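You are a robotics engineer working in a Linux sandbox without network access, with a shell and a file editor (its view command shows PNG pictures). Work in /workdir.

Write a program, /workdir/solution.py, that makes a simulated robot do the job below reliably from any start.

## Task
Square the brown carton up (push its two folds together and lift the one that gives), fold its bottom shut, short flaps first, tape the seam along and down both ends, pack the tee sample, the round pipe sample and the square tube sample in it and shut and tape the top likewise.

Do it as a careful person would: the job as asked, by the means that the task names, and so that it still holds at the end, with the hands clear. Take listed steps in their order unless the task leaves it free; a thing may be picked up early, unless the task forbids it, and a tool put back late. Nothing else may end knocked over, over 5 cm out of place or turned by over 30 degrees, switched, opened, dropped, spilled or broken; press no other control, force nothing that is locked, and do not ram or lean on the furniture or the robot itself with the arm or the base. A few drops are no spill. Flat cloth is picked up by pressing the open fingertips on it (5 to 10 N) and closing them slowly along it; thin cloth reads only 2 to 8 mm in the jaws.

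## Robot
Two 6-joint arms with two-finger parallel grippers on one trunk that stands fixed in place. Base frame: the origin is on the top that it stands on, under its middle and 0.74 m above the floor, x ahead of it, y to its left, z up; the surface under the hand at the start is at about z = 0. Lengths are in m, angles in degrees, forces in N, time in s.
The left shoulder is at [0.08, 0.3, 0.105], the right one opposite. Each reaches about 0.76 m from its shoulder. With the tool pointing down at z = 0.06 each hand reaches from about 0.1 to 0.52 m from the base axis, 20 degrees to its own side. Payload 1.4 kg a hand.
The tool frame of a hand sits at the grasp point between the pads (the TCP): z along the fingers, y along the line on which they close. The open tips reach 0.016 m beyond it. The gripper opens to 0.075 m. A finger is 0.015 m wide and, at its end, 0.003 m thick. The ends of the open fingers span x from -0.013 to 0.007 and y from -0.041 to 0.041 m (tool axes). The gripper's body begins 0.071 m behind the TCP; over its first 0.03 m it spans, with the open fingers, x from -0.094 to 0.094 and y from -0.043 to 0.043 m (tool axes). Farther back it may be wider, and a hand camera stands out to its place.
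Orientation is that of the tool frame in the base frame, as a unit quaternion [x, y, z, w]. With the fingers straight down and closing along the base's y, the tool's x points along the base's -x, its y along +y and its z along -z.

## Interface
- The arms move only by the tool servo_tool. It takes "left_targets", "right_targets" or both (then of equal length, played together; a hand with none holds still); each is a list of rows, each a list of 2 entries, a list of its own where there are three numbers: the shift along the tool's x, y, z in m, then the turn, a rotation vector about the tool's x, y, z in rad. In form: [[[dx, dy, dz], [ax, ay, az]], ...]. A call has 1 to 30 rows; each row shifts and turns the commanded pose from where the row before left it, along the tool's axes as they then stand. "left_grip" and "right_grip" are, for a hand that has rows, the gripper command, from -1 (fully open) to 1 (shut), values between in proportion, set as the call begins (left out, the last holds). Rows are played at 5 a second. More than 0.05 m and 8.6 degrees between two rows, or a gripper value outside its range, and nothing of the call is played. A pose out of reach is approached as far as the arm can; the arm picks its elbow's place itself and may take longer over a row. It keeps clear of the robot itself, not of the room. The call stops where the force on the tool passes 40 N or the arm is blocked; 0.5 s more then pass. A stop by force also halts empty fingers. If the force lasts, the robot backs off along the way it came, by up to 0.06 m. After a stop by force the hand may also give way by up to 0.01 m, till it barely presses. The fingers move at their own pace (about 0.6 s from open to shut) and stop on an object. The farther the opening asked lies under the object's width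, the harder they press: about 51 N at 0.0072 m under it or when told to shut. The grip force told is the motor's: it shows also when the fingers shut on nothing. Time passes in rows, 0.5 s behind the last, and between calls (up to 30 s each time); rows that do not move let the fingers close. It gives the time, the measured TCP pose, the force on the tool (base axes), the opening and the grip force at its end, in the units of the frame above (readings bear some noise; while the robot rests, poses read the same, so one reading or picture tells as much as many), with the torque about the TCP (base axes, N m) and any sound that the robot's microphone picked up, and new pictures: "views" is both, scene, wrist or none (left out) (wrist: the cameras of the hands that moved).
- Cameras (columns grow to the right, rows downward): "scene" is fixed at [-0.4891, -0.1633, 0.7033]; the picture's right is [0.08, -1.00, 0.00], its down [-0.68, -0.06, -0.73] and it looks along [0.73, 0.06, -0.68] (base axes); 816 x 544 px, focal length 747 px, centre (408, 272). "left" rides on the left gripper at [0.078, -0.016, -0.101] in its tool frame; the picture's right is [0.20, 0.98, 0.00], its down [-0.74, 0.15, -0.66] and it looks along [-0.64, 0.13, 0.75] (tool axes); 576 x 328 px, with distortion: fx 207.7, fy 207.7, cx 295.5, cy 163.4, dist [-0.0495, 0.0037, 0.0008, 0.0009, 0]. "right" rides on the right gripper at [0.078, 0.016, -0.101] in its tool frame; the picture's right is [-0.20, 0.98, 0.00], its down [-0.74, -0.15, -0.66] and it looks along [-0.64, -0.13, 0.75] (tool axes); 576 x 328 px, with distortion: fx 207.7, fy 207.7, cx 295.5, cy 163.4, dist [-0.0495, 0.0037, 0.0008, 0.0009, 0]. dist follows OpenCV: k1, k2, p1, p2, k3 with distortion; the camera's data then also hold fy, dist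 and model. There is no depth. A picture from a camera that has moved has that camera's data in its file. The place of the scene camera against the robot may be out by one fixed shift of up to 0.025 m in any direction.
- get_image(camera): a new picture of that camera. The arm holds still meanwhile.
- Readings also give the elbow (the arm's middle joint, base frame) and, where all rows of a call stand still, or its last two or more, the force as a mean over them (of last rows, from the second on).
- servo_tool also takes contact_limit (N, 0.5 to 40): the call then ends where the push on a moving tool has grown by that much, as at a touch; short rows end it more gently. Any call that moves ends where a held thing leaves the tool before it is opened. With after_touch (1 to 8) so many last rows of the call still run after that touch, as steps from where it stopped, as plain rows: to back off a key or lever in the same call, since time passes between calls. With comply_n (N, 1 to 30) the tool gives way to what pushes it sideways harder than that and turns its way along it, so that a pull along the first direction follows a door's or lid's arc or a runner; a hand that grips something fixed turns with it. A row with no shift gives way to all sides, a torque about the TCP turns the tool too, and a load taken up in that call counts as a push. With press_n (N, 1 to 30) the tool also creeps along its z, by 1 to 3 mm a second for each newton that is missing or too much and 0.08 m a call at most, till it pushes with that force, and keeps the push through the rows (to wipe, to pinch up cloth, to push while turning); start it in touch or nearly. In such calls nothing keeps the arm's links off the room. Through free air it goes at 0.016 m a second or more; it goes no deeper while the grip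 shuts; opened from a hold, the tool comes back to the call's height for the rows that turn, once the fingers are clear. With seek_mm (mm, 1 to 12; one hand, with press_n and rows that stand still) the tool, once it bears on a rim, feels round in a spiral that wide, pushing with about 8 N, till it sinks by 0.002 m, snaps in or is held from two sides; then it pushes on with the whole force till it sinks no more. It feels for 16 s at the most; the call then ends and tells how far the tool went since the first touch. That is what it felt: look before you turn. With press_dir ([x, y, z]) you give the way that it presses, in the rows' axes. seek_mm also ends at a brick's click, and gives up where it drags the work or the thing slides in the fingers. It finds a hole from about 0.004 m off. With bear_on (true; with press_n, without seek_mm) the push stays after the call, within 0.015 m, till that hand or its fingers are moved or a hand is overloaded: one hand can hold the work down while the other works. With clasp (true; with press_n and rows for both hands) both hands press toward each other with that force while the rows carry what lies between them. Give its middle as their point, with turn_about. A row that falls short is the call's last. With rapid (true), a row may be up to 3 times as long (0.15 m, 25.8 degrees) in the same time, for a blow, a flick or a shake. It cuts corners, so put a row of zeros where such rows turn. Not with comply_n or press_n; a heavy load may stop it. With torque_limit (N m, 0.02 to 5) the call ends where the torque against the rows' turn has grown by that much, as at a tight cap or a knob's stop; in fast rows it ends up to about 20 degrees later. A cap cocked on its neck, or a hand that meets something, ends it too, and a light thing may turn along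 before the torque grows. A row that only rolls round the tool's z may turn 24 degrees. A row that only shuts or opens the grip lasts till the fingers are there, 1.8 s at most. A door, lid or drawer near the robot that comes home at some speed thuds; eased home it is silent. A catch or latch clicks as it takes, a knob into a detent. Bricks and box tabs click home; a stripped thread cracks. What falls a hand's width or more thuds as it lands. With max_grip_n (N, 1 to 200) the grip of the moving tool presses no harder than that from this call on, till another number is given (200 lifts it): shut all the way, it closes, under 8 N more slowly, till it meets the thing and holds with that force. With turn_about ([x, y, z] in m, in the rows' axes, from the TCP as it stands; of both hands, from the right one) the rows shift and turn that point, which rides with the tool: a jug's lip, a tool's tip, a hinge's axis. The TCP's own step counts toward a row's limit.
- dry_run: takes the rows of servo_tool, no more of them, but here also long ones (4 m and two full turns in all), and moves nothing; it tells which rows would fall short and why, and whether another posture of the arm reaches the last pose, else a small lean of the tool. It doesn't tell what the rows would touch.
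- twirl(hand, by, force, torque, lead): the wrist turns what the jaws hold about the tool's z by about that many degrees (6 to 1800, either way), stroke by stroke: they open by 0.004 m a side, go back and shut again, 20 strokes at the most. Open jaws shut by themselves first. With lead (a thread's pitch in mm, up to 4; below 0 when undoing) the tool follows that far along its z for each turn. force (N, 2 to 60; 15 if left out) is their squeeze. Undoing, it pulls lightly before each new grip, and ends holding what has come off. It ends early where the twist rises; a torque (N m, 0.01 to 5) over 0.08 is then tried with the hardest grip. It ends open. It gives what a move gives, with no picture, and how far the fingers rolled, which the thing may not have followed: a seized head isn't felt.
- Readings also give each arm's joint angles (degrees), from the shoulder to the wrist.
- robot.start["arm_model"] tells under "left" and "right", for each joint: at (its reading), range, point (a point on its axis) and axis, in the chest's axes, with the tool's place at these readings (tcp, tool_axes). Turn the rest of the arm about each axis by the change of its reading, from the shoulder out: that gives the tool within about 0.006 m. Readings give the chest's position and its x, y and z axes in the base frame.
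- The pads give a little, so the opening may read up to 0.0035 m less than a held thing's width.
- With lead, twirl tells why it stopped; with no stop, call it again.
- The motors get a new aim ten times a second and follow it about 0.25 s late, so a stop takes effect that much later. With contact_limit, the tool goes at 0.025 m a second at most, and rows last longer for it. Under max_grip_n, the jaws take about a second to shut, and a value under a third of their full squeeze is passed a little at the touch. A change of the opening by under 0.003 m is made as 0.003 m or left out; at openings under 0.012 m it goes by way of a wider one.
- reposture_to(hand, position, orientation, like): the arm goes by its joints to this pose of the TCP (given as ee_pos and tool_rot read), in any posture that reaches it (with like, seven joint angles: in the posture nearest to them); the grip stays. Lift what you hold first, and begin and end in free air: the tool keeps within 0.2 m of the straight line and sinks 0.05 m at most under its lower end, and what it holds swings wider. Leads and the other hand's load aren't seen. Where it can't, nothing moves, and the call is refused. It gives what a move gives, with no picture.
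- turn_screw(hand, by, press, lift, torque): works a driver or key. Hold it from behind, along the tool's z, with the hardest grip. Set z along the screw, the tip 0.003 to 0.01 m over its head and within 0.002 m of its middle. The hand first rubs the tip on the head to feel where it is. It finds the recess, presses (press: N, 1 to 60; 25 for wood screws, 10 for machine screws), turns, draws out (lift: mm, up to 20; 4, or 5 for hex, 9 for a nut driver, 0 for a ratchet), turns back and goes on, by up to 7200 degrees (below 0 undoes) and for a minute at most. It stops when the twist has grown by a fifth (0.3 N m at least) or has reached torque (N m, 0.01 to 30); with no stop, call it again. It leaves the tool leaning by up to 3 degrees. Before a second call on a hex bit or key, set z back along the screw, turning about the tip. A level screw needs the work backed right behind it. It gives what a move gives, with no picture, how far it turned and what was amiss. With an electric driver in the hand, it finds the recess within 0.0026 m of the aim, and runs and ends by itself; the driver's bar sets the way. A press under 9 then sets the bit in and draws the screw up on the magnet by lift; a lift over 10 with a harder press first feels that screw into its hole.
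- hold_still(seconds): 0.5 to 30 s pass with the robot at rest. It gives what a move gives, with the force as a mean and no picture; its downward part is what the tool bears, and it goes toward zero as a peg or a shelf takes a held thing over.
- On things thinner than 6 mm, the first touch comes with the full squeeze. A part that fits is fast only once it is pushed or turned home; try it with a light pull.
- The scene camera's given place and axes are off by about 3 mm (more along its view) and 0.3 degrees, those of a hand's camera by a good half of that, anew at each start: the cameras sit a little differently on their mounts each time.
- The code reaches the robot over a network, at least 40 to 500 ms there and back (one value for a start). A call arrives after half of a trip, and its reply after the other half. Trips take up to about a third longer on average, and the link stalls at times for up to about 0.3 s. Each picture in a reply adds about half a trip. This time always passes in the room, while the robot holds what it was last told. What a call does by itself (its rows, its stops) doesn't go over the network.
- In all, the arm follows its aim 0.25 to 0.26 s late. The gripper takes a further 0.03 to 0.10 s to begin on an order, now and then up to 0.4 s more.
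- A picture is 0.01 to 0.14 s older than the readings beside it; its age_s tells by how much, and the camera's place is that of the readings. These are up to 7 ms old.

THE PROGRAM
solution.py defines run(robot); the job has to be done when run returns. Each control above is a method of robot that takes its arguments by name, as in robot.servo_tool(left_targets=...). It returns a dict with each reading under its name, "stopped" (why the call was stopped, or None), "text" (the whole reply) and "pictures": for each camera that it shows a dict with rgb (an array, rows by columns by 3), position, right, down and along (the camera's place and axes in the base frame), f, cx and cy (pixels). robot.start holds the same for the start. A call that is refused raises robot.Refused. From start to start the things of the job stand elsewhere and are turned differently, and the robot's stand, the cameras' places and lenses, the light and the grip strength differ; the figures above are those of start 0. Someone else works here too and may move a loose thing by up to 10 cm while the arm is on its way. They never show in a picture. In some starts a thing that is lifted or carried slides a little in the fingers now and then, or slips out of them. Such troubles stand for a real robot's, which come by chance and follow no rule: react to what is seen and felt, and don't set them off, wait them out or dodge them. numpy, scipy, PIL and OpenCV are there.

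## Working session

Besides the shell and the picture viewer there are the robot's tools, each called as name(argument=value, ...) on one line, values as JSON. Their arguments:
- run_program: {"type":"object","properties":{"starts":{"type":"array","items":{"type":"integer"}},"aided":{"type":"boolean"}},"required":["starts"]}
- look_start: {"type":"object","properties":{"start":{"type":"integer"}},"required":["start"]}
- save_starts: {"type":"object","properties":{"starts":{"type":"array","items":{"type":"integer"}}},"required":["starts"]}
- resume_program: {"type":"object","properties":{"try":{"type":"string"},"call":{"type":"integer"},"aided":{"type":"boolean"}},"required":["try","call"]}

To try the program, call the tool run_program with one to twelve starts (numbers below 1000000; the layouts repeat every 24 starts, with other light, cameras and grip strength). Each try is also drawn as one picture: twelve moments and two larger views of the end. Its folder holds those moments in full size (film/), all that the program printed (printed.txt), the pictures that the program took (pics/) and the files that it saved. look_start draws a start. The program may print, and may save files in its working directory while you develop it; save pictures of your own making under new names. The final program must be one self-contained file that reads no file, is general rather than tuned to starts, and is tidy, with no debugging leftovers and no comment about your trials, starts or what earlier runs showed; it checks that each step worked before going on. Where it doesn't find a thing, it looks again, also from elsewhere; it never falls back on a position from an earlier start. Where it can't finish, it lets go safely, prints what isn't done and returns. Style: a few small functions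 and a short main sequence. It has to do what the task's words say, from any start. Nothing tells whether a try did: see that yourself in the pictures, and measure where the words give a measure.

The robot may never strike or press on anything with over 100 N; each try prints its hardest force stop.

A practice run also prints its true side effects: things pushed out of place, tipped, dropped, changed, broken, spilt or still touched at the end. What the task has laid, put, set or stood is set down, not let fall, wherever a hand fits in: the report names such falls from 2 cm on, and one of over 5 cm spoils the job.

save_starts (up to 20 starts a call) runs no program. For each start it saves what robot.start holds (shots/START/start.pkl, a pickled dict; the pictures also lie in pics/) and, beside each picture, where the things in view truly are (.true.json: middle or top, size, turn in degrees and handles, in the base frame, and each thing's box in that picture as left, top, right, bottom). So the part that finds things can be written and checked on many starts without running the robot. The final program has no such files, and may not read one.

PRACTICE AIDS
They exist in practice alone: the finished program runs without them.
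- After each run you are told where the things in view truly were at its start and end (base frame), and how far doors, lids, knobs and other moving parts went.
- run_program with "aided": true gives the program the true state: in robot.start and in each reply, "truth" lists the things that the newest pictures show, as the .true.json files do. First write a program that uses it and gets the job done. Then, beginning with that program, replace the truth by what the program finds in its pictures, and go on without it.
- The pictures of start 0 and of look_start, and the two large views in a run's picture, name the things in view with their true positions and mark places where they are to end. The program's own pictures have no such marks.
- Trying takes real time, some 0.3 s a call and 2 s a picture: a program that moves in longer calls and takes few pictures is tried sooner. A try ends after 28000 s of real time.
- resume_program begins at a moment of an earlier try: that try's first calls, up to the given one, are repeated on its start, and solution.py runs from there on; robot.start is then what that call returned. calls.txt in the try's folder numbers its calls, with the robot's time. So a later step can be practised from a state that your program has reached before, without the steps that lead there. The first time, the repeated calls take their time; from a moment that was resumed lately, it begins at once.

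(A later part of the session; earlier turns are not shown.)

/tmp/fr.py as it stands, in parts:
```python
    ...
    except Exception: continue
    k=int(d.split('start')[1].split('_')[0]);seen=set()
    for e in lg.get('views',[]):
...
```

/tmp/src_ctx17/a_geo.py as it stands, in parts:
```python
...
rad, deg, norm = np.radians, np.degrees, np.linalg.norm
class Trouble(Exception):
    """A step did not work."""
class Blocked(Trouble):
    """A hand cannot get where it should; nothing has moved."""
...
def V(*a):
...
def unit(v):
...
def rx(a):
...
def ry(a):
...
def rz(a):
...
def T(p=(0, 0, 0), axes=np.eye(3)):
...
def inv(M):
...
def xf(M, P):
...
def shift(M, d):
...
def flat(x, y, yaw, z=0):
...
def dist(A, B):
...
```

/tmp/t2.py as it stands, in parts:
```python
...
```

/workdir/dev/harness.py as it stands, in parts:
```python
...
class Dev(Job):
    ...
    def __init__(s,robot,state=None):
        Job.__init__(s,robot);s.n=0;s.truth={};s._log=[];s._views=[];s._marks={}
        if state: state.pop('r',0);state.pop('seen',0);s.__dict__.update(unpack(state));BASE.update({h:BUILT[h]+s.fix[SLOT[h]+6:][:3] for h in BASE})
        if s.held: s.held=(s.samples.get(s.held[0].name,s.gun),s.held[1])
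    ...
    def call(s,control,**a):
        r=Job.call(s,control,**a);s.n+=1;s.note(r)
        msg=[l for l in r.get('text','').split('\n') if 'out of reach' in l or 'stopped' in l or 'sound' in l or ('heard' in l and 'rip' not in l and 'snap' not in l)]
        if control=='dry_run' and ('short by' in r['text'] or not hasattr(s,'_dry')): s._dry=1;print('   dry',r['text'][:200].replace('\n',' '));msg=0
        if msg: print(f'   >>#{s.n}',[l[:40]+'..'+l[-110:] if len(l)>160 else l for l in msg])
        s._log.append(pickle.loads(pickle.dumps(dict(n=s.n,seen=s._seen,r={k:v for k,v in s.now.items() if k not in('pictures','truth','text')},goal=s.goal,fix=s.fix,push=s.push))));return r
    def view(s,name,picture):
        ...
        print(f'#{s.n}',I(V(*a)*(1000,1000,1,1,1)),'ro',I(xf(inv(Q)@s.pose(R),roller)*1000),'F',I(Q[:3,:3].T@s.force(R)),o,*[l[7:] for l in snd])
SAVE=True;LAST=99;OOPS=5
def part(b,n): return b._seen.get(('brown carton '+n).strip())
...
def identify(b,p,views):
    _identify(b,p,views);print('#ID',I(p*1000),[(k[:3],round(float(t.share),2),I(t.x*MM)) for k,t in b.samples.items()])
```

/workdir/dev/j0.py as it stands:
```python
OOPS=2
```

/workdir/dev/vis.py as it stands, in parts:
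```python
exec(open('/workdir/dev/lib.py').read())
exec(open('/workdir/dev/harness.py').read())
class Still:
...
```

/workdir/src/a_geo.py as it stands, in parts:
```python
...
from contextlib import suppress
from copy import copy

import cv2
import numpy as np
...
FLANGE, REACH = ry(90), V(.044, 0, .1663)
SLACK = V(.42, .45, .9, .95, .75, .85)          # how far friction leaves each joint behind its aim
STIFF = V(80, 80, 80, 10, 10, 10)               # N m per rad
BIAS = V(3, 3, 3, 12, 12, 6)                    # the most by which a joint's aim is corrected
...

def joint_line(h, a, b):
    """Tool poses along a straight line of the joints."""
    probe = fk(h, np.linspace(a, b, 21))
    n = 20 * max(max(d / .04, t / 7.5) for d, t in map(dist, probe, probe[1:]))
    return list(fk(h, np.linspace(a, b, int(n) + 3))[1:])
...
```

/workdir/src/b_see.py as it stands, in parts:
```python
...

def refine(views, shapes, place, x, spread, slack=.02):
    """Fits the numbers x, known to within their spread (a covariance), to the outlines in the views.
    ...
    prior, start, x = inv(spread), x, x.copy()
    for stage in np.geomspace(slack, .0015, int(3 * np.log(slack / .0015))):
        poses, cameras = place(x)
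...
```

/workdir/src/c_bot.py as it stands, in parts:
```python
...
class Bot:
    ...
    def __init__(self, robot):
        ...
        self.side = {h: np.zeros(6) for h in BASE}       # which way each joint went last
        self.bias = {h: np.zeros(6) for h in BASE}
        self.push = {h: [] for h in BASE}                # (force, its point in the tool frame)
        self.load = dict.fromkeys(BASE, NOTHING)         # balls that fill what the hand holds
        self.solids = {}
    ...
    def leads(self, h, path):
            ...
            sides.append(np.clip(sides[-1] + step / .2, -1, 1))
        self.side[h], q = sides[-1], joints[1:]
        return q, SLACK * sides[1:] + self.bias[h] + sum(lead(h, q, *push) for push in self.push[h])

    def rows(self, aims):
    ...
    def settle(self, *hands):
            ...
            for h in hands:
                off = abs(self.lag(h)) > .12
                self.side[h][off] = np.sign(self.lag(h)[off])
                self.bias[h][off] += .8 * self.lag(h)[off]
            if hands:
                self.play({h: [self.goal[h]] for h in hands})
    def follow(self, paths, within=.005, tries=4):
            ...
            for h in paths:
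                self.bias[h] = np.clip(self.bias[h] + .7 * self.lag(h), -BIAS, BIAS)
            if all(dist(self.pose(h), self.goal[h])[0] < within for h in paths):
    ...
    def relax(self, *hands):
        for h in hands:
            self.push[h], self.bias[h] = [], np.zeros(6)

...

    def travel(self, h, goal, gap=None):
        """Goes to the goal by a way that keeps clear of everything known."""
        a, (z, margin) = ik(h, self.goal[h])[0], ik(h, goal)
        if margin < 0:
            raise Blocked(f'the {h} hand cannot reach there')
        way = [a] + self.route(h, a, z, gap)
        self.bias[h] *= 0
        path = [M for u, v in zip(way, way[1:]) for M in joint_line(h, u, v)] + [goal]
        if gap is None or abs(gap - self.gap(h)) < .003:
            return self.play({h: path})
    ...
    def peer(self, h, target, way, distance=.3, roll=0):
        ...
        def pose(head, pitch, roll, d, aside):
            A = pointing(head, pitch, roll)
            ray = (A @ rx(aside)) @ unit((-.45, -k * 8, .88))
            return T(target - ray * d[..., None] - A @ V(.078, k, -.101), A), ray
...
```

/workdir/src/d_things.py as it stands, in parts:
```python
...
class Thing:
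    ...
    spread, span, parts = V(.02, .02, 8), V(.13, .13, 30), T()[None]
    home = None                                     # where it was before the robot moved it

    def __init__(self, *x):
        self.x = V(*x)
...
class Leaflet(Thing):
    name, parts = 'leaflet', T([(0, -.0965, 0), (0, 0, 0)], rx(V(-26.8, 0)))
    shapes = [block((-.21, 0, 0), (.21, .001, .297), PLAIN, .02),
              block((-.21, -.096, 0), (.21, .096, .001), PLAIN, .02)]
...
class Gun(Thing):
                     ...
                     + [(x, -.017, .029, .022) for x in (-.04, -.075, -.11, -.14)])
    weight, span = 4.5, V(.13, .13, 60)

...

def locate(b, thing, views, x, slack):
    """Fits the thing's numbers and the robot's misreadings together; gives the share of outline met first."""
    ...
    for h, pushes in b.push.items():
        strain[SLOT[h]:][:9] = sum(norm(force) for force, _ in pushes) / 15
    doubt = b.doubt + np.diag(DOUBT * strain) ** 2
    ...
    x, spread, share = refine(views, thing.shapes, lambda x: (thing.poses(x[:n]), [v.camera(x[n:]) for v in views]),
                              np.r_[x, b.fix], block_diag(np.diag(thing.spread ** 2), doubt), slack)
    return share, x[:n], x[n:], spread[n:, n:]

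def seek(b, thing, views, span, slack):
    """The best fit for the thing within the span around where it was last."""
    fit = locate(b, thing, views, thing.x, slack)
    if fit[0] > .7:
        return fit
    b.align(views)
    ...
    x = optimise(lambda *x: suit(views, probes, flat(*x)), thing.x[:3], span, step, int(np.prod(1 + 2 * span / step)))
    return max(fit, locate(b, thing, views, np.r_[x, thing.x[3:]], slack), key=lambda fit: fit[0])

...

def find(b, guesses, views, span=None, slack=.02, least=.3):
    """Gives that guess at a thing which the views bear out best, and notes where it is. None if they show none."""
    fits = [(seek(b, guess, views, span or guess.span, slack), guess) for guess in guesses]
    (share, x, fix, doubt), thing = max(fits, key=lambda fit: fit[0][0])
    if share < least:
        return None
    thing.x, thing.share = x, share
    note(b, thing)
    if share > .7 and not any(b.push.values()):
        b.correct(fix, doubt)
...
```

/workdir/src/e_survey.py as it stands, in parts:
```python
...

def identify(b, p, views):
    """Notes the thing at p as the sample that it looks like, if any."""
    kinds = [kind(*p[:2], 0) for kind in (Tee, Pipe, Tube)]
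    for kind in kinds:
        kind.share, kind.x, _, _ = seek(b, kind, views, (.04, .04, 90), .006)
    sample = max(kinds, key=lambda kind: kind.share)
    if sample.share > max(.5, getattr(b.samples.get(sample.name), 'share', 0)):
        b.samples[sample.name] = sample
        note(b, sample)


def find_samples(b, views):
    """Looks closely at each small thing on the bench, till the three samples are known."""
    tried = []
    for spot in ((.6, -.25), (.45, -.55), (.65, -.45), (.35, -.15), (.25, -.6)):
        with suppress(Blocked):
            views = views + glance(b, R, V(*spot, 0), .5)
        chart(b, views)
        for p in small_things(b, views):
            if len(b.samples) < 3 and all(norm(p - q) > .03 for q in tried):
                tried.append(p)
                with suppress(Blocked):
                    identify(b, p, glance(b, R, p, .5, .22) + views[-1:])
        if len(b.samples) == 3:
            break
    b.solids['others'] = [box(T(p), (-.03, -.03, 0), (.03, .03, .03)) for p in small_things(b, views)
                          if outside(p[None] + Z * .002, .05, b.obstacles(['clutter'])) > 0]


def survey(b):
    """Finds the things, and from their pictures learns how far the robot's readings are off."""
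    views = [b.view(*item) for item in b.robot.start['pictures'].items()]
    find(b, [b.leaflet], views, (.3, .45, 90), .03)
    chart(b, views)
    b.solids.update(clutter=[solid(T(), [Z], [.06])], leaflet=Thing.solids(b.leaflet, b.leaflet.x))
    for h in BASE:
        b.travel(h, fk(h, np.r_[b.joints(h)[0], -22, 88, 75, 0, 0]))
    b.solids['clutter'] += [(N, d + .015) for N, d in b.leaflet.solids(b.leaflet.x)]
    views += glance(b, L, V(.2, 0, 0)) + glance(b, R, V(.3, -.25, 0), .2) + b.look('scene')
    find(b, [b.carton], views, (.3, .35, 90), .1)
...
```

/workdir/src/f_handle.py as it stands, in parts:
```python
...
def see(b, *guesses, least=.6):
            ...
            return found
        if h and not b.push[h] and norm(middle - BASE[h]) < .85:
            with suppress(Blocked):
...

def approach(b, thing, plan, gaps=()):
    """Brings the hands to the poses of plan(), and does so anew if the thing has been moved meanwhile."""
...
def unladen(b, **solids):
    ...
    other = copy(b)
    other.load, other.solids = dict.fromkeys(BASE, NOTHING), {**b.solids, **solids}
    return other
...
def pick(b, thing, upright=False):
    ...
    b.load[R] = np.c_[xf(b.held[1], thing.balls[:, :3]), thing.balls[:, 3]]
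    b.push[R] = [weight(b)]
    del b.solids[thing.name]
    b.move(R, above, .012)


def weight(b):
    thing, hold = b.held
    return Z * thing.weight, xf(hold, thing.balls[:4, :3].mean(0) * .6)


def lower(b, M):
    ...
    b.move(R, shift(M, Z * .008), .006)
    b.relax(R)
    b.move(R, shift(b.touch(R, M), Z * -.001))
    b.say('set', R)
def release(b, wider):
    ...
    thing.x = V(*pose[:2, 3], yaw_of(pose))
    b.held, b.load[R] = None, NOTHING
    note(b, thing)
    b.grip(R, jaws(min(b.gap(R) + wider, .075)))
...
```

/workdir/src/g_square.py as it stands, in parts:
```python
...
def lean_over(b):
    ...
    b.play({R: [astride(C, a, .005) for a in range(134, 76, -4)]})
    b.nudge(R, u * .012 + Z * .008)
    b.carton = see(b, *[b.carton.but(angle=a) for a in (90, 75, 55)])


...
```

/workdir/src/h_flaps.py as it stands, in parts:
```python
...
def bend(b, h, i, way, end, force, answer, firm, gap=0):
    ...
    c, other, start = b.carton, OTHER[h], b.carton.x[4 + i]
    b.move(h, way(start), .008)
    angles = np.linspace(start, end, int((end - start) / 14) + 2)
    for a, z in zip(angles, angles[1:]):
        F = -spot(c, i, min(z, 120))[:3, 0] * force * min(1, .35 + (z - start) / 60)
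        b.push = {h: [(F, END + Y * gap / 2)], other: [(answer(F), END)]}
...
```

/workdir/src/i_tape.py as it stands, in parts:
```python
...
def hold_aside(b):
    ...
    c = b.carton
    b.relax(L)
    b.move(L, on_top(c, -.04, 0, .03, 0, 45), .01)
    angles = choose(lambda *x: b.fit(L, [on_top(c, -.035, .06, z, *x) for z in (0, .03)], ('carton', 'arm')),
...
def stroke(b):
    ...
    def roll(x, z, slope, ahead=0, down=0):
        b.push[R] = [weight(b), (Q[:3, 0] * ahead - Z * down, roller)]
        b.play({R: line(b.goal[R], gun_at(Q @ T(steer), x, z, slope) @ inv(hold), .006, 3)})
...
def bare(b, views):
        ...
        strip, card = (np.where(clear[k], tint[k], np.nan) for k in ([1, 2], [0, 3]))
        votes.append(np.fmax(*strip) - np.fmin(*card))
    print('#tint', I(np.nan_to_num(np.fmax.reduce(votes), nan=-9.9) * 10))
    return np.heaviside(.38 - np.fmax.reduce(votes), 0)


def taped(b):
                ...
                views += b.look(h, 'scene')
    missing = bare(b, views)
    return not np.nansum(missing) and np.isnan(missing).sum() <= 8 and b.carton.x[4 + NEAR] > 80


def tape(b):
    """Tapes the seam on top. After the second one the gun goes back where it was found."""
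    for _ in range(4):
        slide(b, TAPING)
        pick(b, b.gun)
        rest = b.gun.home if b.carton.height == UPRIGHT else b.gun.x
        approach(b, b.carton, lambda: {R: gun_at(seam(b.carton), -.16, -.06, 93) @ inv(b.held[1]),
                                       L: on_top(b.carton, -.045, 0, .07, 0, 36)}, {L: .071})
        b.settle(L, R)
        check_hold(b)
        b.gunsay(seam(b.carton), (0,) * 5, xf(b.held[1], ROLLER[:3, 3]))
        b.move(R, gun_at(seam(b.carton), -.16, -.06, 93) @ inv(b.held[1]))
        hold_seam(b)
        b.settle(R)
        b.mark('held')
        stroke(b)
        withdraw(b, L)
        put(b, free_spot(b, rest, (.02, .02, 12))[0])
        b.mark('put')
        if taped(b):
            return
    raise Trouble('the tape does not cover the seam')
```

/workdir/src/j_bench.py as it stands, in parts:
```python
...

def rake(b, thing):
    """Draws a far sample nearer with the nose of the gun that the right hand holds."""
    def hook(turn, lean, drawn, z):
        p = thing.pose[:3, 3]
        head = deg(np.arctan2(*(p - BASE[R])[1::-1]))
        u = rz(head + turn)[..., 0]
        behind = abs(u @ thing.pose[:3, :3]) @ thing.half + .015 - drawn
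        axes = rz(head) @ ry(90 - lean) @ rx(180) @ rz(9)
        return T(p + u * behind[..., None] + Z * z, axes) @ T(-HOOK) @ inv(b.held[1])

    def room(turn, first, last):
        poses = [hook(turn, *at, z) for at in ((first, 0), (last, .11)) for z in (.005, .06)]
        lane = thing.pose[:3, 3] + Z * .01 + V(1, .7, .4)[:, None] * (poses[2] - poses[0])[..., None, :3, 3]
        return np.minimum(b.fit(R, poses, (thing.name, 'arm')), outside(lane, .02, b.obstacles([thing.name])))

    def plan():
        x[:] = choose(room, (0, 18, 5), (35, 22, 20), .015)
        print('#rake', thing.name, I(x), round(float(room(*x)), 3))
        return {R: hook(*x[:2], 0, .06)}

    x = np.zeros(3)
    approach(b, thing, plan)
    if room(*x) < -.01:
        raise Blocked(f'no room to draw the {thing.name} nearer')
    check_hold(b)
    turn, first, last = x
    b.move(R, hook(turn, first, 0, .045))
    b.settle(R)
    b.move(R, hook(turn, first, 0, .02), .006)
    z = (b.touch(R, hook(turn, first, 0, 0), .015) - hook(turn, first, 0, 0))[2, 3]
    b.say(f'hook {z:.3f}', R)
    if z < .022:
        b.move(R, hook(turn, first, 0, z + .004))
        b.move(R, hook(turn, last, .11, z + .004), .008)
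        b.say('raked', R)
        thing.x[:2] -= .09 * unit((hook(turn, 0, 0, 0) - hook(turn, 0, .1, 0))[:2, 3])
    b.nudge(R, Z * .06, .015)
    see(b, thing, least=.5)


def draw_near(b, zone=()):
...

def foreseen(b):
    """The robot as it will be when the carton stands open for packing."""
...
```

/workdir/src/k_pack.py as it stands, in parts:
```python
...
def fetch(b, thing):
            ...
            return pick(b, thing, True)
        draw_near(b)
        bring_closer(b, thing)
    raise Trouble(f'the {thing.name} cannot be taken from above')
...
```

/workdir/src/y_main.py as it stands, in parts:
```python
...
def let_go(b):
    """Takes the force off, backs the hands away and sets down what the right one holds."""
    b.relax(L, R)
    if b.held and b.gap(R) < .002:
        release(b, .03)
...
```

```bash
cd /workdir && sed -i "s/    k=int(d.split/    if not isinstance(lg,dict): continue\n    k=int(d.split/" /tmp/fr.py && timeout 550 python3 /tmp/fr.py; cat > /tmp/fr2.py <<'E'
exec(open('/workdir/dev/off.py').read())
D=pickle.load(open('/tmp/fr.pkl','rb'))
def grav(q):
    q2,q3,q4=q[:,1],q[:,2],q[:,3]
    M,s,e,w,c=chain(R,q);J=lambda p,o:np.hypot(*(p-BASE[R])[:,:2].T)-np.hypot(*(o-BASE[R])[:,:2].T)
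    rad_=lambda p:((p-BASE[R])*rz(q[:,0])[...,0]).sum(1);hand=xf(M,V(-.02,0,-.1))
    pts=[(.9,(s+e)/2),(.8,e),(.7,(e+w)/2),(.45,w),(.45,c),(.8,hand)]
    g2=sum(m*(rad_(p)-.02) for m,p in pts);g3=sum(m*(rad_(p)-rad_(e)) for m,p in pts[2:]);g4=sum(m*(rad_(p)-rad_(w)) for m,p in pts[4:])
    g5=.8*(jacobian(R,q)[:,2,4])*.5
    return np.c_[0*g2,g2,g3,g4,g5,0*g2]*9.81
for (k,h),v in sorted(D.items()):
    v=np.array(v)
    if len(v)<12: continue
    q,lag,side=v[:,:6],v[:,6:12],v[:,12:18];G=grav(q);o=f'{k:2d} {h[0]} n{len(v):3d}'
    for j in range(6):
        m=(abs(side[:,j])>.99)&(abs(v[:,18+j])<1e-9)
        if j in(1,2,3):
            A=np.c_[side[m,j],side[m,j]*abs(G[m,j]),np.ones(m.sum())];c=np.linalg.lstsq(A,lag[m,j],rcond=None)[0];o+=f' |{c[0]:.2f}+{c[1]:.2f}g c{c[2]:+.2f} r{np.std(A@c-lag[m,j]):.2f}'
        else: o+=f' |{np.median(lag[m,j]*side[m,j]):.2f} r{np.std(lag[m,j]*side[m,j]):.2f}'
    print(o)
v=np.array(D[10,L]);print(np.percentile(abs(grav(v[:,:6])),[10,50,90],axis=0).round(1))
E
python3 /tmp/fr2.py
```

```text
{(0, 'left'): 40, (0, 'right'): 68, (1, 'left'): 11, (1, 'right'): 28, (12, 'left'): 133, (12, 'right'): 192, (19, 'left'): 9, (19, 'right'): 13, (22, 'left'): 9, (22, 'right'): 23, (23, 'left'): 5, (23, 'right'): 6, (16, 'left'): 4, (16, 'right'): 10, (17, 'left'): 16, (17, 'right'): 28, (2, 'left'): 13, (2, 'right'): 34, (10, 'left'): 94, (10, 'right'): 100}
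 0 l n 40 |0.50 r0.41 |0.23+0.12g c-0.08 r0.44 |-1.43+0.44g c-0.11 r0.45 |0.97+0.33g c-0.18 r0.67 |0.80 r0.41 |0.92 r0.52
 0 r n 68 |0.34 r0.29 |0.27+0.11g c-0.11 r0.32 |-0.09+0.23g c-0.14 r0.35 |0.84+0.61g c+0.19 r0.47 |0.92 r0.31 |0.84 r0.28
 1 r n 28 |0.27 r0.23 |0.19+0.11g c-0.35 r0.38 |1.61+-0.14g c+0.06 r0.30 |0.85+0.32g c-0.11 r0.26 |0.91 r0.22 |1.03 r0.24
 2 l n 13 |0.40 r0.13 |0.42+0.11g c-0.14 r0.24 |-4.26+0.99g c-0.32 r0.20 |0.67+1.04g c+0.42 r0.48 |0.96 r0.27 |0.59 r0.26
 2 r n 34 |0.32 r0.21 |0.41+0.07g c-0.10 r0.40 |0.43+0.09g c+0.02 r0.65 |0.97+0.73g c+0.35 r0.38 |0.96 r0.26 |0.73 r0.27
10 l n 94 |0.34 r0.84 |0.05+0.13g c-0.30 r0.36 |-0.29+0.23g c-0.05 r0.34 |1.23+-0.09g c+0.05 r0.39 |0.58 r0.71 |0.54 r0.50
10 r n100 |0.29 r0.48 |0.47+0.08g c-0.28 r0.51 |-1.06+0.43g c-0.34 r0.53 |0.95+-0.54g c+0.48 r0.67 |0.94 r0.42 |0.84 r0.59
12 l n133 |0.41 r0.33 |-0.14+0.19g c+0.17 r0.52 |1.42+-0.05g c-0.86 r0.78 |1.43+-0.25g c+0.52 r0.61 |0.88 r0.39 |0.80 r0.43
12 r n192 |0.35 r0.30 |0.29+0.10g c+0.11 r0.37 |0.32+0.13g c-0.33 r0.39 |0.70+0.46g c+0.08 r0.60 |0.81 r0.44 |0.71 r0.37
17 l n 16 |0.37 r0.18 |-0.16+0.15g c-0.34 r0.32 |-3.92+0.89g c+0.19 r0.47 |1.26+-0.04g c+0.04 r0.57 |0.81 r0.44 |0.64 r0.21
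17 r n 28 |0.28 r0.39 |0.23+0.11g c-0.17 r0.28 |1.34+-0.05g c-0.07 r0.32 |0.83+0.88g c+0.37 r0.54 |0.83 r0.36 |0.87 r0.36
19 r n 13 |0.41 r0.21 |0.24+0.11g c+0.16 r0.32 |3.32+-0.44g c-0.37 r0.33 |0.58+0.20g c-0.23 r0.22 |0.86 r0.37 |0.86 r0.32
22 r n 23 |0.23 r0.30 |0.02+0.13g c-0.22 r0.40 |2.60+-0.30g c-0.17 r0.43 |0.74+-0.14g c-0.06 r0.35 |0.91 r0.29 |1.00 r0.33
[[0.  0.7 4.7 0.4 0.  0. ]
 [0.  7.9 5.4 1.  0.1 0. ]
 [0.  9.4 5.8 1.3 0.3 0. ]]
```

```bash
cd /workdir && rm -rf /tmp/src_ctx18 && cp -r src /tmp/src_ctx18 && cat > /tmp/e.py <<'E'
exec(open('/workdir/dev/sub.py').read())
sub('src/a_geo.py',"""SLACK = V(.42, .45, .9, .95, .75, .85)          # how far friction leaves each joint behind its aim
""","",
"""def joint_line(h, a, b):
    \"\"\"Tool poses along a straight line of the joints.\"\"\"
    probe = fk(h, np.linspace(a, b, 21))
    n = 20 * max(""","""def slack(q):
    \"\"\"How far friction leaves each joint behind its aim. It grows with the weight that the joint bears.\"\"\"
    out = np.sin(rad(np.cumsum(q[..., 1:4], -1) - (0, BEND, 0)))
    borne = abs(out @ [(0, 1, 0, 0, 0, 0), (0, .53, .65, 0, 0, 0), (0, .15, .2, .45, 0, 0)])
    return V(.36, .2, .3, .85, .82, .8) + borne


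def joint_line(h, a, b, pace):
    \"\"\"Tool poses along a straight line of the joints.\"\"\"
    probe = fk(h, np.linspace(a, b, 21))
    n = 20 / pace * max(""")
sub('src/c_bot.py',"""        self.bias = {h: np.zeros(6) for h in BASE}
        self.push = {h: [] for h in BASE}                # (force, its point in the tool frame)
""","""        self.bias = {h: np.zeros((2, 6)) for h in BASE}  # corrections to each joint's aim, and to its slack
        self.push = {h: [] for h in BASE}                # (force, its point in the tool frame)
        self.borne = {h: [] for h in BASE}               # likewise, for the weight of what the hand holds
""",
"""        self.side[h], q = sides[-1], joints[1:]
        return q, SLACK * sides[1:] + self.bias[h] + sum(lead(h, q, *push) for push in self.push[h])
""","""        self.side[h], q, (bias, more) = sides[-1], joints[1:], self.bias[h]
        return q, (slack(q) + more) * sides[1:] + bias + sum(lead(h, q, *p) for p in self.push[h] + self.borne[h])
""",
"""                off = abs(self.lag(h)) > .12
                self.side[h][off] = np.sign(self.lag(h)[off])
                self.bias[h][off] += .8 * self.lag(h)[off]
""","""                lag = self.lag(h) * (abs(self.lag(h)) > .12)
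                self.bias[h] += .4 * lag * (np.ones(6), self.side[h])
                self.side[h] = np.where(lag, np.sign(lag), self.side[h])
""",
"self.bias[h] = np.clip(self.bias[h] + .7 * self.lag(h), -BIAS, BIAS)","self.bias[h][0] = np.clip(self.bias[h][0] + .7 * self.lag(h), -BIAS, BIAS)",
"self.push[h], self.bias[h] = [], np.zeros(6)","self.push[h], self.bias[h] = [], np.zeros((2, 6))",
"""    def travel(self, h, goal, gap=None):
        \"\"\"Goes to the goal by a way that keeps clear of everything known.\"\"\"
        a, (z, margin) = ik(h, self.goal[h])[0], ik(h, goal)
        if margin < 0:
            raise Blocked(f'the {h} hand cannot reach there')
        way = [a] + self.route(h, a, z, gap)
        self.bias[h] *= 0
        path = [M for u, v in zip(way, way[1:]) for M in joint_line(h, u, v)] + [goal]
""","""    def back_off(self, h):
        \"\"\"Moves the hand a little in the way that gives it most room.\"\"\"
        ways = grid(*[(-1, 0, 1)] * 3)
        poses = shift(self.goal[h], ways / norm(ways, axis=1).clip(1)[:, None] * V(.008, .016, .03)[:, None, None])
        q, margin = ik(h, poses)
        room = np.minimum(self.room(h, q), np.where(margin < 0, -1, 1))
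        self.move(h, poses[-1, (room.sum(0) + .002 * ways[:, 2]).argmax()], .012)

    def travel(self, h, goal, gap=None):
        \"\"\"Goes to the goal by a way that keeps clear of everything known.\"\"\"
        z, margin = ik(h, goal)
        if margin < 0:
            raise Blocked(f'the {h} hand cannot reach there')
        for _ in range(2):
            if self.room(h, ik(h, self.goal[h])[0]) < .003 and dist(self.goal[h], goal)[0] > .03:
                self.back_off(h)
        way = [ik(h, self.goal[h])[0]]
        way += self.route(h, way[0], z, gap)
        self.bias[h] *= 0
        pace = 1 / (1 + sum(norm(force) for force, _ in self.borne[h]) / 4)
        path = [M for u, v in zip(way, way[1:]) for M in joint_line(h, u, v, pace)] + [goal]
""")
sub('src/d_things.py',"""    home = None                                     # where it was before the robot moved it
""","""    home = None                                     # where it was before the robot moved it
    contrast = 1                                    # how much of its outline stands out
""",
"""    name, parts = 'leaflet', T([(0, -.0965, 0), (0, 0, 0)], rx(V(-26.8, 0)))
""","""    name, contrast, parts = 'leaflet', .58, T([(0, -.0965, 0), (0, 0, 0)], rx(V(-26.8, 0)))
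""",
"weight, span = 4.5,","weight, span = 4.2,",
"sum(norm(force) for force, _ in pushes) / 15","sum(norm(force) for force, _ in pushes + b.borne[h]) / 15",
"    if share < least:\n","    if share < least * thing.contrast:\n",
"if share > .7 and not any(b.push.values()):","if share > .7 and not b.held and not any(b.push.values()):",
"""def find(b, guesses, views, span=None, slack=.02, least=.3):
    \"\"\"Gives that guess at a thing which the views bear out best, and notes where it is. None if they show none.\"\"\"
    fits = [(seek(b, guess, views, span or guess.span, slack), guess)""","""def find(b, guesses, views, span=None, doubt=.02, least=.3):
    \"\"\"Gives that guess at a thing which the views bear out best, and notes where it is. None if they show none.\"\"\"
    fits = [(seek(b, guess, views, span or guess.span, doubt), guess)""",
"def locate(b, thing, views, x, slack):","def locate(b, thing, views, x, play):",
"block_diag(np.diag(thing.spread ** 2), doubt), slack)","block_diag(np.diag(thing.spread ** 2), doubt), play)",
"def seek(b, thing, views, span, slack):","def seek(b, thing, views, span, play):",
"fit = locate(b, thing, views, thing.x, slack)","fit = locate(b, thing, views, thing.x, play)",
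"np.r_[x, thing.x[3:]], slack)","np.r_[x, thing.x[3:]], play)",
"span=None, doubt=.02, least","span=None, play=.02, least","span or guess.span, doubt), guess)","span or guess.span, play), guess)",
"    if fit[0] > .7:\n        return fit","    if fit[0] > .7 * thing.contrast and (dist(thing.pose, flat(*fit[1][:3]))[0] < .015 or fit[0] > .7):\n        return fit")
sub('src/b_see.py',"x, spread, slack=.02):","x, spread, play):","np.geomspace(slack, .0015, int(3 * np.log(slack / .0015)))","np.geomspace(play, .0015, int(3 * np.log(play / .0015)))",
"""    place(x) gives the poses of the shapes and of the cameras. Gives x, its spread and the share of outline met.\"\"\"""",
"""    place(x) gives the poses of the shapes and of the cameras; play is how far off the outlines may be at first.
    Gives x, its spread and the share of outline met.\"\"\"""")
sub('src/f_handle.py',"if h and not b.push[h] and norm","if h and not b.push[h] + b.borne[h] and norm",
"""    b.push[R] = [weight(b)]
    del b.solids[thing.name]
    b.move(R, above, .012)


def weight(b):
    thing, hold = b.held
    return Z * thing.weight, xf(hold, thing.balls[:4, :3].mean(0) * .6)
""","""    b.borne[R] = [(Z * thing.weight, b.load[R][:4, :3].mean(0) * .6 + b.held[1][:3, 3] * .4)]
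    del b.solids[thing.name]
    b.move(R, above, .012)
""",
"""    b.relax(R)
    b.move(R, shift(b.touch(R, M), Z * -.001))""","""    b.borne[R] = []
    b.move(R, shift(b.touch(R, M), Z * -.001))""",
"    b.held, b.load[R] = None, NOTHING\n","    b.held, b.load[R], b.borne[R] = None, NOTHING, []\n",
"    other.load, other.solids = dict.fromkeys(BASE, NOTHING), {**b.solids, **solids}","    other.load, other.solids = dict.fromkeys(BASE, NOTHING), {**b.solids, **solids}")
sub('src/y_main.py',"            b.push[R] = [weight(b)]\n","")
sub('src/i_tape.py',"b.push[R] = [weight(b), (Q[:3, 0] * ahead - Z * down, roller)]","b.push[R] = [(Q[:3, 0] * ahead - Z * down, roller)]",
"    b.relax(L)\n    b.move(L, backed(b.goal[L], .022), .012)","    b.relax(L, R)\n    b.move(L, backed(b.goal[L], .022), .012)",
"""        votes.append(np.fmax(*strip) - np.fmin(*card))
    print('#tint', I(np.nan_to_num(np.fmax.reduce(votes), nan=-9.9) * 10))
    return np.heaviside(.38 - np.fmax.reduce(votes), 0)
""","""        votes.append(np.fmax(*strip) - np.fmin(*card) - abs(np.nan_to_num(card[0] - card[1])))
    print('#tint', I(np.nan_to_num(np.fmax.reduce(votes), nan=-9.9) * 10))
    return np.heaviside(.14 - np.fmax.reduce(votes), 0)
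""",
"""    missing = bare(b, views)
    return not np.nansum(missing) and np.isnan(missing).sum() <= 8 and b.carton.x[4 + NEAR] > 80
""","""    parts = np.split(bare(b, views), (4, 10, 15, 21))
    return b.carton.x[4 + NEAR] > 80 and all((part == 0).sum() >= max(1, (part == 1).sum()) for part in parts)
""")
s=open('/workdir/src/i_tape.py').read();i=s.index('def tape(b):')
s=s[:i]+'''def tape(b):
    """Tapes the seam on top. After the second one the gun goes back where it was found."""
    slide(b, TAPING)
    pick(b, b.gun)
    rest = b.gun.home if b.carton.height == UPRIGHT else b.gun.x
    approach(b, b.carton, lambda: {R: gun_at(seam(b.carton), -.16, -.06, 93) @ inv(b.held[1]),
                                   L: on_top(b.carton, -.045, 0, .07, 0, 36)}, {L: .071})
    b.settle(L, R)
    check_hold(b)
    b.gunsay(seam(b.carton), (0,) * 5, xf(b.held[1], ROLLER[:3, 3]))
    b.move(R, gun_at(seam(b.carton), -.16, -.06, 93) @ inv(b.held[1]))
    hold_seam(b)
    b.settle(R)
    b.mark('held')
    stroke(b)
    withdraw(b, L)
    put(b, free_spot(b, rest, (.02, .02, 12))[0])
    b.mark('put')
    if not taped(b):
        raise Trouble('the tape does not cover the seam')
'''
open('/workdir/src/i_tape.py','w').write(s)
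sub('src/g_square.py',"    b.nudge(R, u * .012 + Z * .008)\n","    b.nudge(R, u * .012 + Z * .008)\n    b.nudge(R, u * .085)\n")
sub('src/h_flaps.py',"""    b.move(h, way(start), .008)
    angles""","""    b.move(h, way(start, .004), .008)
    b.settle(h)
    angles""","min(1, .35 + (z - start) / 60)","min(1, .45 + (z - start) / 55)")
s=open('/workdir/src/j_bench.py').read();i=s.index('def rake(b, thing):');j=s.index('def foreseen(b):')
s=s[:i]+'''def rake(b, thing):
    """Draws a far sample nearer with the nose of the gun that the right hand holds."""
    def hook(turn, lean, drawn, z):
        head = deg(np.arctan2(*(p - BASE[R])[1::-1]))
        u = rz(head + turn)[..., 0]
        behind = abs(u @ thing.pose[:3, :3]) @ thing.half + .022 - drawn
        axes = rz(head) @ ry(90 - lean) @ rx(180) @ rz(9)
        return T(p + u * behind[..., None] + Z * z, axes) @ T(-HOOK) @ inv(b.held[1])

    def room(turn, first, last, drawn):
        poses = [hook(turn, *at, z) for at in ((first, 0), (last, drawn)) for z in (.005, .07)]
        lane = p + Z * .01 + V(1, .7, .4)[:, None] * (poses[2] - poses[0])[..., None, :3, 3]
        return np.minimum(b.fit(R, poses, (thing.name, 'arm')), outside(lane, .02, b.obstacles([thing.name])))

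    p = thing.pose[:3, 3]
    turn, first, last, drawn = x = choose(room, (0, 18, 10, np.clip(distance(thing) - .5, .11, .17)), (35, 22, 25, .05), .015)
    print('#rake', thing.name, I(x * V(1, 1, 1, 1000)), round(float(room(*x)), 3))
    if room(*x) < -.01:
        return
    bring(b, {R: hook(turn, first, 0, .08)})
    b.say('hover', R)
    b.move(R, hook(turn, first, 0, .04), .006)
    z = (b.touch(R, hook(turn, first, 0, 0), .025) - hook(turn, first, 0, 0))[2, 3]
    b.say(f'hook {z:.3f}', R)
    if z < .022:
        b.move(R, hook(turn, first, 0, z + .004))
        b.move(R, hook(turn, last, drawn, z + .004), .006)
        b.say('raked', R)
        thing.x[:2] -= (drawn - .02) * unit((hook(turn, 0, 0, 0) - hook(turn, 0, .1, 0))[:2, 3])
        note(b, thing)
    b.nudge(R, Z * .06, .006)


def draw_near(b, zone=()):
    """Rakes the samples till the right hand reaches them all."""
    for _ in range(4):
        far = out_of_reach(b)
        if not far:
            return
        pick(b, b.gun)
        check_hold(b)
        for thing in far:
            rake(b, thing)
        put(b, free_spot(b, b.gun.x, (.35, .35, 90), zone)[0])
        for thing in far:
            inspect(b, thing)


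'''+s[j:]
open('/workdir/src/j_bench.py','w').write(s)
sub('src/f_handle.py','''def approach(b, thing, plan, gaps=()):''','''def inspect(b, thing):
    """Finds a small thing anew from close by."""
    with suppress(Blocked):
        b.peer(R, xf(thing.pose, Z * .02), unit((thing.pose[:3, 3] - BASE[R]) * (1, 1, 0)) * .5 - Z, .24)
    see(b, thing)


def approach(b, thing, plan, gaps=()):''')
sub('src/k_pack.py',"""        draw_near(b)
""","""        if best_grasp(b, thing, skip=(Gun.name, *b.samples))[0] < -.002:
            draw_near(b)
""")
s=open('/workdir/src/e_survey.py').read();i=s.index('def identify(b, p, views):');j=s.index("    b.solids['others']")
s=s[:i]+'''def identify(b, p, views):
    """Each kind of sample fitted to the thing at p, in the three views that show it from nearest."""
    views = sorted(views, key=lambda view: norm(view.pose[:3, 3] - p) + view.hidden(p[None] + Z * .018)[0])[:3]
    kinds = [kind(*p[:2], 0) for kind in (Tee, Pipe, Tube)]
    for kind in kinds:
        kind.share, kind.x, _, _ = seek(b, kind, views, (.04, .04, 90), .006)
    return kinds


def match(fits):
    """The three samples that fit best, each at a place of its own."""
    choices = [trio for trio in product(*zip(*fits))
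               if all(norm(s.x[:2] - t.x[:2]) > .035 for s, t in combinations(trio, 2))]
    return max(choices, key=lambda trio: sum(sample.share for sample in trio), default=[])


def find_samples(b, views):
    """Looks closely at each small thing on the bench, till the three samples are known."""
    def sure(least):
        return sum(sample.share > least for sample in match(fits)) == 3

    tried, fits = [], []
    for spot in ((.6, -.25), (.45, -.55), (.65, -.45), (.35, -.15), (.25, -.6)):
        with suppress(Blocked):
            views = views + glance(b, R, V(*spot, 0), .5)
        chart(b, views)
        for p in small_things(b, views):
            if not sure(.62) and all(norm(p - q) > .03 for q in tried):
                tried.append(p)
                with suppress(Blocked):
                    views = views + glance(b, R, p + Z * .02, .5, .22)
                fits.append(identify(b, p, views))
        if sure(.55):
            break
    for sample in match(fits):
        if sample.share > .45:
            b.samples[sample.name] = sample
            note(b, sample)
'''+s[j:]
open('/workdir/src/e_survey.py','w').write(s)
sub('src/a_geo.py',"from copy import copy\n","from copy import copy\nfrom itertools import combinations, product\n")
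sub('src/c_bot.py',"unit((-.45, -k * 8, .88))","unit((-.39, -k * 8, .91))")
sub('dev/harness.py',"""    _identify(b,p,views);print('#ID',I(p*1000),[(k[:3],round(float(t.share),2),I(t.x*MM)) for k,t in b.samples.items()])""",
"""    k=_identify(b,p,views);print('#ID',I(p*1000),*[f'{t.share:.2f}' for t in k],I(max(k,key=lambda t:t.share).x*MM));return k""",
"        r=Job.call(s,control,**a);s.n+=1;s.note(r)\n","        if s.now['time']>TCAP: raise KeyError('enough time')\n        r=Job.call(s,control,**a);s.n+=1;s.note(r)\n",
"goal=s.goal,fix=s.fix,push=s.push)","goal=s.goal,fix=s.fix,push=s.push,sent=s.sent,side=s.side,bias=s.bias)",
"SAVE=True;LAST=99;OOPS=5","SAVE=True;LAST=99;OOPS=5;TCAP=2900",
"        if state: state.pop","        if state and state['bias'][L].ndim==1: state['bias']={h:np.zeros((2,6)) for h in BASE}\n        if state: state.pop")
E
python3 /tmp/e.py; grep -n "SLACK\|weight(b\|slack" src/*.py dev/mock*.py | cut -c1-160; cat dev/mock.py | cut -c1-260; cat dev/mm.sh
```

```text
src/a_geo.py:239:def slack(q):
src/c_bot.py:26:        self.bias = {h: np.zeros((2, 6)) for h in BASE}  # corrections to each joint's aim, and to its slack
src/c_bot.py:96:        return q, (slack(q) + more) * sides[1:] + bias + sum(lead(h, q, *p) for p in self.push[h] + self.borne[h])
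# kinematic stand-in: catches crashes, reach and self-collision before a real run.  mock.py START[,START..] [v]
import sys,io,contextlib,os,json;os.chdir('/tmp')
G={'__name__':'sol','MOCK':1};exec(open('/workdir/solution.py').read(),G);globals().update({k:v for k,v in G.items() if k!='__name__'})
LAYOUT=pickle.load(open('/workdir/dev/layouts.pkl','rb'))
class Mock:
    class Refused(Exception): pass
    def __init__(s,k):
        s.start=pickle.load(open(f'/workdir/shots/{k%24}/start.pkl','rb'));s.pics=s.start['pictures']
        s.cmd={h:T(s.start[h+'_ee_pos'],Rotation.from_quat(s.start[h+'_tool_rot']).as_matrix()) for h in BASE}
        if 'STATES' in G:
            st=[pickle.loads(zlib.decompress(base64.b64decode(x))) for x in G['STATES']];st=min(st,key=lambda a:norm(a['leaflet'][2]['x'][:2]-LAYOUT[k%24]['leaflet'][:2]));s.cmd=st['sent'];s.start=dict(st['r'],pictures=s.pics)
        s.r=dict(s.start,text='',stopped=None)
    def servo_tool(s,views=None,**a):
        s.r=r=dict(s.r)
        for h in BASE:
            for d,w in a.get(h+'_targets',[]): s.cmd[h]=s.cmd[h]@T(d,rot(w))
            M=s.cmd[h];r[h+'_ee_pos']=M[:3,3];r[h+'_tool_rot']=Rotation.from_matrix(M[:3,:3]).as_quat()
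            if h+'_grip' in a: r[h+'_finger_gap']=.0375*(1-a[h+'_grip'])
        r['time']+=.5+.2*max(len(a.get(h+'_targets',[])) for h in BASE);return r
    def get_image(s,camera): return {'pictures':s.pics}
_leads=Bot.leads
def leads(s,h,path):
    q,a=_leads(s,h,path);c=s.own_room(h,q+a).min()
    if c<-.012: print(f'! guard #{s.n}',h,round(c,3))
    return q,a*0
Mock.dry_run=lambda s,**a:{'text':''}
Bot.leads=leads;Bot.look=lambda s,*c:[];Bot.view=lambda s,*c:None;Dev.view=Bot.view;Dev.snap=lambda s:dict.fromkeys(('n','seen','r','goal','fix','push'))
def touch(s,h,goal,*a,**k): s.move(h,goal);return goal
Bot.touch=touch
def find(b,ts,views,*a,**k):
    t=ts[0]
    if not hasattr(t,'share'): t.x[:3]=LAYOUT[K%24][t.name]
    t.share=1;b.solids[t.name]=t.solids(t.x);return t
G['find']=find
if os.path.exists('/workdir/dev/mock_more.py'): exec(open('/workdir/dev/mock_more.py').read())
for K in eval(sys.argv[1]+','):
    o=io.StringIO();t0=time.time()
    with contextlib.redirect_stdout(o): G['run'](Mock(K))
    print('START',K,f'{time.time()-t0:.0f}s')
    for l in o.getvalue().split('\n'):
        if l.strip() and (l[0] not in '#=' or len(sys.argv)>2): print(' ',l[:200])
#!/bin/bash
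# mm.sh A B [grep]: two mock processes
cd /workdir; (OMP_NUM_THREADS=1 python3 dev/mock.py $1 v > /tmp/m1.txt 2>&1 &  OMP_NUM_THREADS=1 python3 dev/mock.py $2 v > /tmp/m2.txt 2>&1; wait); cat /tmp/m1.txt /tmp/m2.txt | grep -v "^  #[0-9]\|^  ==" | grep -E "${3:-.}" | sed 's/ sample//; s/square //; s/round //; s/tape //; s/^  //' | cut -c1-170 | awk '/^START/{printf "\n%s:",$0;next}{printf " %s;",$0}'; echo
```

```bash
cd /workdir && cat dev/mock_more.py | cut -c1-260; echo "OOPS=1;LAST=1" > dev/j0.py; ./mk.sh dev/j0.py; dev/mm.sh 0,1,2,3,7,22 9,12,16,13,20,23
```

```text
def chart(b,views):
    ly=LAYOUT[K%24];g=ly['tape gun'];sq=abs(g[2]-5)<1;n=V(1,0,0) if sq else V(.707,.707,0);u=V(n[1],-n[0],0);v0=.68 if sq else n[:2]@g[:2]+.535;u0=u[:2]@g[:2]
    b.solids['wall']=[solid(T(),[-n],[-v0+.025])];b.bench=solid(T(),[n,-n,u],[v0,.75-v0,u0+.42]);b.bare=(CELLS@n<v0)&(CELLS@n>v0-.75)&(CELLS@u<u0+.42)
    for k,v in ly.items():
        if 'sample' in k or 'insul' in k: b.bare&=norm(CELLS[...,:2]-v[:2],axis=-1)>.045
    b.bare&=outside(CELLS[...,None,:]+Z*.001,.005,b.obstacles(['clutter']))>0
def find_samples(b,views):
    chart(b,views)
    for k in(Tee,Pipe,Tube): t=k(*LAYOUT[K%24][k.name]);t.share=1;b.samples[t.name]=t;b.solids[t.name]=t.solids(t.x)
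G.update(chart=chart,find_samples=find_samples)
_grip=Bot.grip
def grip(s,h,v,**k):
    _grip(s,h,v,**k)
    if v==1 and h==R:
        import inspect;f=inspect.stack()[1].frame.f_locals
        if 'thing' in f: s.now['right_finger_gap']=f['grasp'].width
Bot.grip=grip
G['check_hold']=lambda b:None
_n=[0]
def bare(b,views):
    _n[0]+=1;return np.zeros(25)*(1 if _n[0]%5 in(3,4,0) else np.nan)
G['bare']=bare

START 0 20s: #grasp gun (0,0,80,0) 0.012; #rake tube (0,18,10,170) 0.034; #spot gun (401,-546,33) 0.012;
START 1 21s: ! room #0 left -0.014; #grasp gun (-1,0,95,27) -0.005; #rake tube (0,18,10,170) 0.058; #spot gun (435,-564,37) 0.013; #grasp pipe (0,0,90,0) 0.012; #spot pipe (274,-492,160) 0.014; #grasp tee (0,0,87,0) 0.012; #spot tee (288,-585,130) 0.013;
START 2 24s: ! room #0 left -0.011; #leaflet left (429,55,-31,70,28) 0.007;    dry ; ! room #17 left -0.009; ! room #19 left -0.009; ! room #21 left -0.067; ! room #22 left -0.009; #grasp gun (0,0,80,0) 0.012; #rake tube (-20,18,12,189) 0.015; #spot gun (398,-552,37) 0.012;
START 3 16s: #grasp gun (0,0,80,0) 0.012; #rake tube (4,27,8,171) 0.015; #spot gun (401,-545,32) 0.013;
START 7 15s: #grasp gun (0,0,80,0) 0.012; #rake tee (-5,22,10,171) 0.015; #spot gun (398,-550,36) 0.012;
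START 22 9s: #leaflet right (440,84,-119,61,28) -0.077; TROUBLE #12 the right hand cannot reach there ['make_room:2075', 'move_leaflet:1940', 'approach:1194', 'bring:1166']; #leaflet right (440,84,-119,61,28) -0.077; TROUBLE #17 the right hand cannot reach there ['make_room:2075', 'move_leaflet:1940', 'approach:1194', 'bring:1166']; ENOUGH;
START 9 23s: ! room #0 left -0.013; #leaflet left (385,47,-29,140,25) -0.011;    dry ; ! room #17 left -0.008; ! room #18 left -0.008; ! room #20 left -0.008; #grasp gun (0,0,80,0) 0.012; #spot gun (392,-557,40) 0.012; #grasp pipe (0,26,44,1) 0.007; #spot pipe (282,-499,-110) 0.013;
START 12 45s: ! room #0 left -0.01; #leaflet left (434,110,-46,173,22) 0.021; ! room #17 left -0.006; ! room #18 left -0.006; ! room #20 left -0.006; #grasp gun (0,0,85,4) 0.006; #rake tube (0,18,10,139) 0.036; #rake tee (0,18,10,170) 0.043; #rake pipe (-35,30,12,174) 0.001; #spot gun (402,-562,36) 0.013; #grasp gun (0,0,80,0) 0.007; #rake pipe (-16,16,-3,67) 0.003; ! room #71 right -0.01; #spot gun (388,-557,35) 0.014; #grasp gun (0,0,80,0) 0.012; #rake pipe (-5,5,13,157) -0.006; ! room #94 right -0.008; ! room #95 right -0.007; #spot gun (388,-557,35) 0.014; #grasp pipe (0,1,88,0) 0.012; #spot pipe (250,-481,107) 0.013;
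START 16 24s: ! room #0 left -0.015; #leaflet left (441,56,-45,170,18) 0.029;    dry ; #grasp gun (-1,0,95,27) -0.005; #rake tube (1,19,10,169) 0.016; #spot gun (435,-534,46) 0.013; #grasp pipe (0,0,90,0) 0.012; #spot pipe (276,-530,-126) 0.012;
START 13 20s: ! room #0 left -0.014; #grasp gun (0,0,80,0) 0.012; #rake tube (0,18,10,170) 0.032; #spot gun (379,-569,42) 0.013;
START 20 30s: ! room #0 left -0.012; #leaflet left (384,86,-23,113,19) 0.021; ! room #17 left -0.011;    dry ; #grasp gun (0,0,80,0) 0.012; #rake tube (-4,21,13,174) 0.015; #spot gun (394,-556,39) 0.012; #grasp gun (0,0,80,0) 0.012; #rake tube (32,11,11,109) 0.015; #spot gun (394,-556,39) 0.012; #grasp pipe (0,-27,35,5) 0.004; #spot pipe (507,-357,-103) 0.008;
START 23 15s: ! room #0 left -0.013; TROUBLE #2 no free way for the left hand ['survey:1125', 'travel:774']; ! reach left (-14,-2,91,91,1,-13) -3.4 4 5; ! reach right (0,29,58,94,-1,1) -6.4 4 5; TROUBLE #3 no free way for the left hand ['survey:1125', 'travel:774']; ENOUGH;
```

```bash
cd /workdir && cat dev/top.py dev/t2.py | cut -c1-250; cat > /tmp/q.py <<'E'
exec(open('/workdir/dev/off.py').read())
for k in range(24):
    if k not in LAYOUT: continue
    b=world(k);q=b.joints(L);b.solids['leaflet']=Thing.solids(b.leaflet,b.leaflet.x);print(k,I(b.pose(L)[:3,3]*1000),why(b,L,b.pose(L),gap=.075),I(V(*LAYOUT[k]['leaflet'])*MM))
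E
python3 /tmp/q.py
```

```text
# top(b,extra) -> picture from above of a world; extra = list of (points Nx3, colour)
def top(b,extra=(),tag='',s=330):
    im=np.full((int(1.25*s),int(1.3*s),3),255,np.uint8);px=lambda P:np.int32(np.c_[(.4-np.asarray(P)[:,1])*s,(1.05-np.asarray(P)[:,0])*s])
    G=grid(np.arange(-.2,1.05,.004),np.arange(-.9,.4,.004),[0]);on=(G@b.bench[0].T<b.bench[1]).all(1)
    for p in px(G[on]): cv2.circle(im,tuple(map(int,p)),1,(215,225,245),-1)
    def hull(P,c,w=-1):
        h=cv2.convexHull(px(P));cv2.fillConvexPoly(im,h,c) if w<0 else cv2.polylines(im,[h],True,c,w)
    for t,c in [(b.leaflet,(150,150,150)),(b.carton,(210,170,110)),(b.gun,(220,50,50))]+[(t,(60,60,60)) for t in b.samples.values()]:
        for sh,M in zip(t.shapes,t.poses(t.x)): hull(xf(M,sh.points),c)
    for k,(a,z,r) in stand().items():
        if k!='pole': cv2.circle(im,tuple(map(int,px([a])[0])),int(r*s),(0,0,0),2)
    for P,c in extra: hull(P,c,1)
    cv2.putText(im,tag,(4,16),0,.5,(0,0,0),1);return im
def rect(M,lo,hi): return xf(M,grid(*zip(lo[:2],hi[:2]),[0]))
exec(open('/workdir/dev/off.py').read())
ims=[]
for k in sorted(LAYOUT):
    b=world(k);ex=[(V(*v[:2],0)+rz(np.arange(0,360,30))[:,:,0]*.025,(0,160,0)) for n,v in LAYOUT[k].items() if 'insul' in n]
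    ims.append(top(b,ex,str(k),260)[20:-30,20:])
    print(k,*[n[:4]+I(V(*v)*MM) for n,v in LAYOUT[k].items() if n in('leaflet','tape gun','carton')],end=' | ')
ims.append(ims[0]*0)
cv2.imwrite('/workdir/viz/a.png',np.vstack([np.hstack(ims[i:i+6]) for i in range(0,24,6)])[:,:,::-1])
0 (309,293,179) (-1,-21,111,61,1,-1) m27 wall 12 (404,40,-44)
1 (296,243,148) (-11,4,95,82,1,-11) m6 wall -24 (499,-42,-54)
2 (388,218,126) (-12,25,74,82,1,-11) m6 wall -21 (356,50,-33)
3 (309,294,180) (-1,-21,111,61,1,-1) m27 wall 12 (404,44,-45)
4 (309,294,179) (-1,-21,111,61,0,-1) m27 wall 12 (403,41,-44)
5 (309,294,178) (-1,-21,111,61,0,-1) m27 wall 11 (406,42,-45)
6 (300,242,295) (-10,-10,75,86,3,-10) m2 leaflet 46 (396,66,-40)
7 (309,293,180) (-1,-21,111,61,1,-1) m27 wall 12 (404,41,-44)
8 (309,294,180) (-1,-21,111,61,0,-1) m27 wall 12 (404,41,-44)
9 (298,240,116) (-12,4,102,74,1,-11) m14 wall -22 (422,34,-35)
10 (398,294,116) (-1,25,76,79,1,-1) m9 own 98 (473,-237,-94)
11 (399,294,124) (-1,25,74,81,1,-1) m7 own 94 (479,-259,-97)
12 (387,217,119) (-12,25,76,80,1,-13) m8 wall -20 (466,17,-43)
13 (299,241,132) (-11,4,99,78,1,-10) m10 wall -24 (392,36,-32)
14 (387,217,117) (-12,25,76,80,1,-11) m8 wall -20 (440,-40,-61)
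15 (387,218,124) (-12,25,74,81,1,-11) m7 wall -21 (512,-60,-39)
16 (299,241,120) (-11,4,102,75,1,-11) m13 wall -25 (406,-22,-41)
17 (309,294,177) (-1,-21,111,61,1,-1) m27 leaflet -1 (475,77,-49)
18 (309,294,179) (-1,-21,111,61,1,-1) m27 wall 12 (404,43,-45)
19 (301,233,125) (-13,2,102,73,1,-11) m15 wall -17 (356,-46,-47)
20 (388,220,135) (-12,26,71,84,1,-11) m4 wall -22 (358,43,-30)
22 (397,293,107) (-1,25,78,77,1,-1) m11 leaflet 94 (480,-94,-106)
23 (298,241,126) (-11,4,100,76,1,-11) m12 wall -23 (330,8,-58)
```

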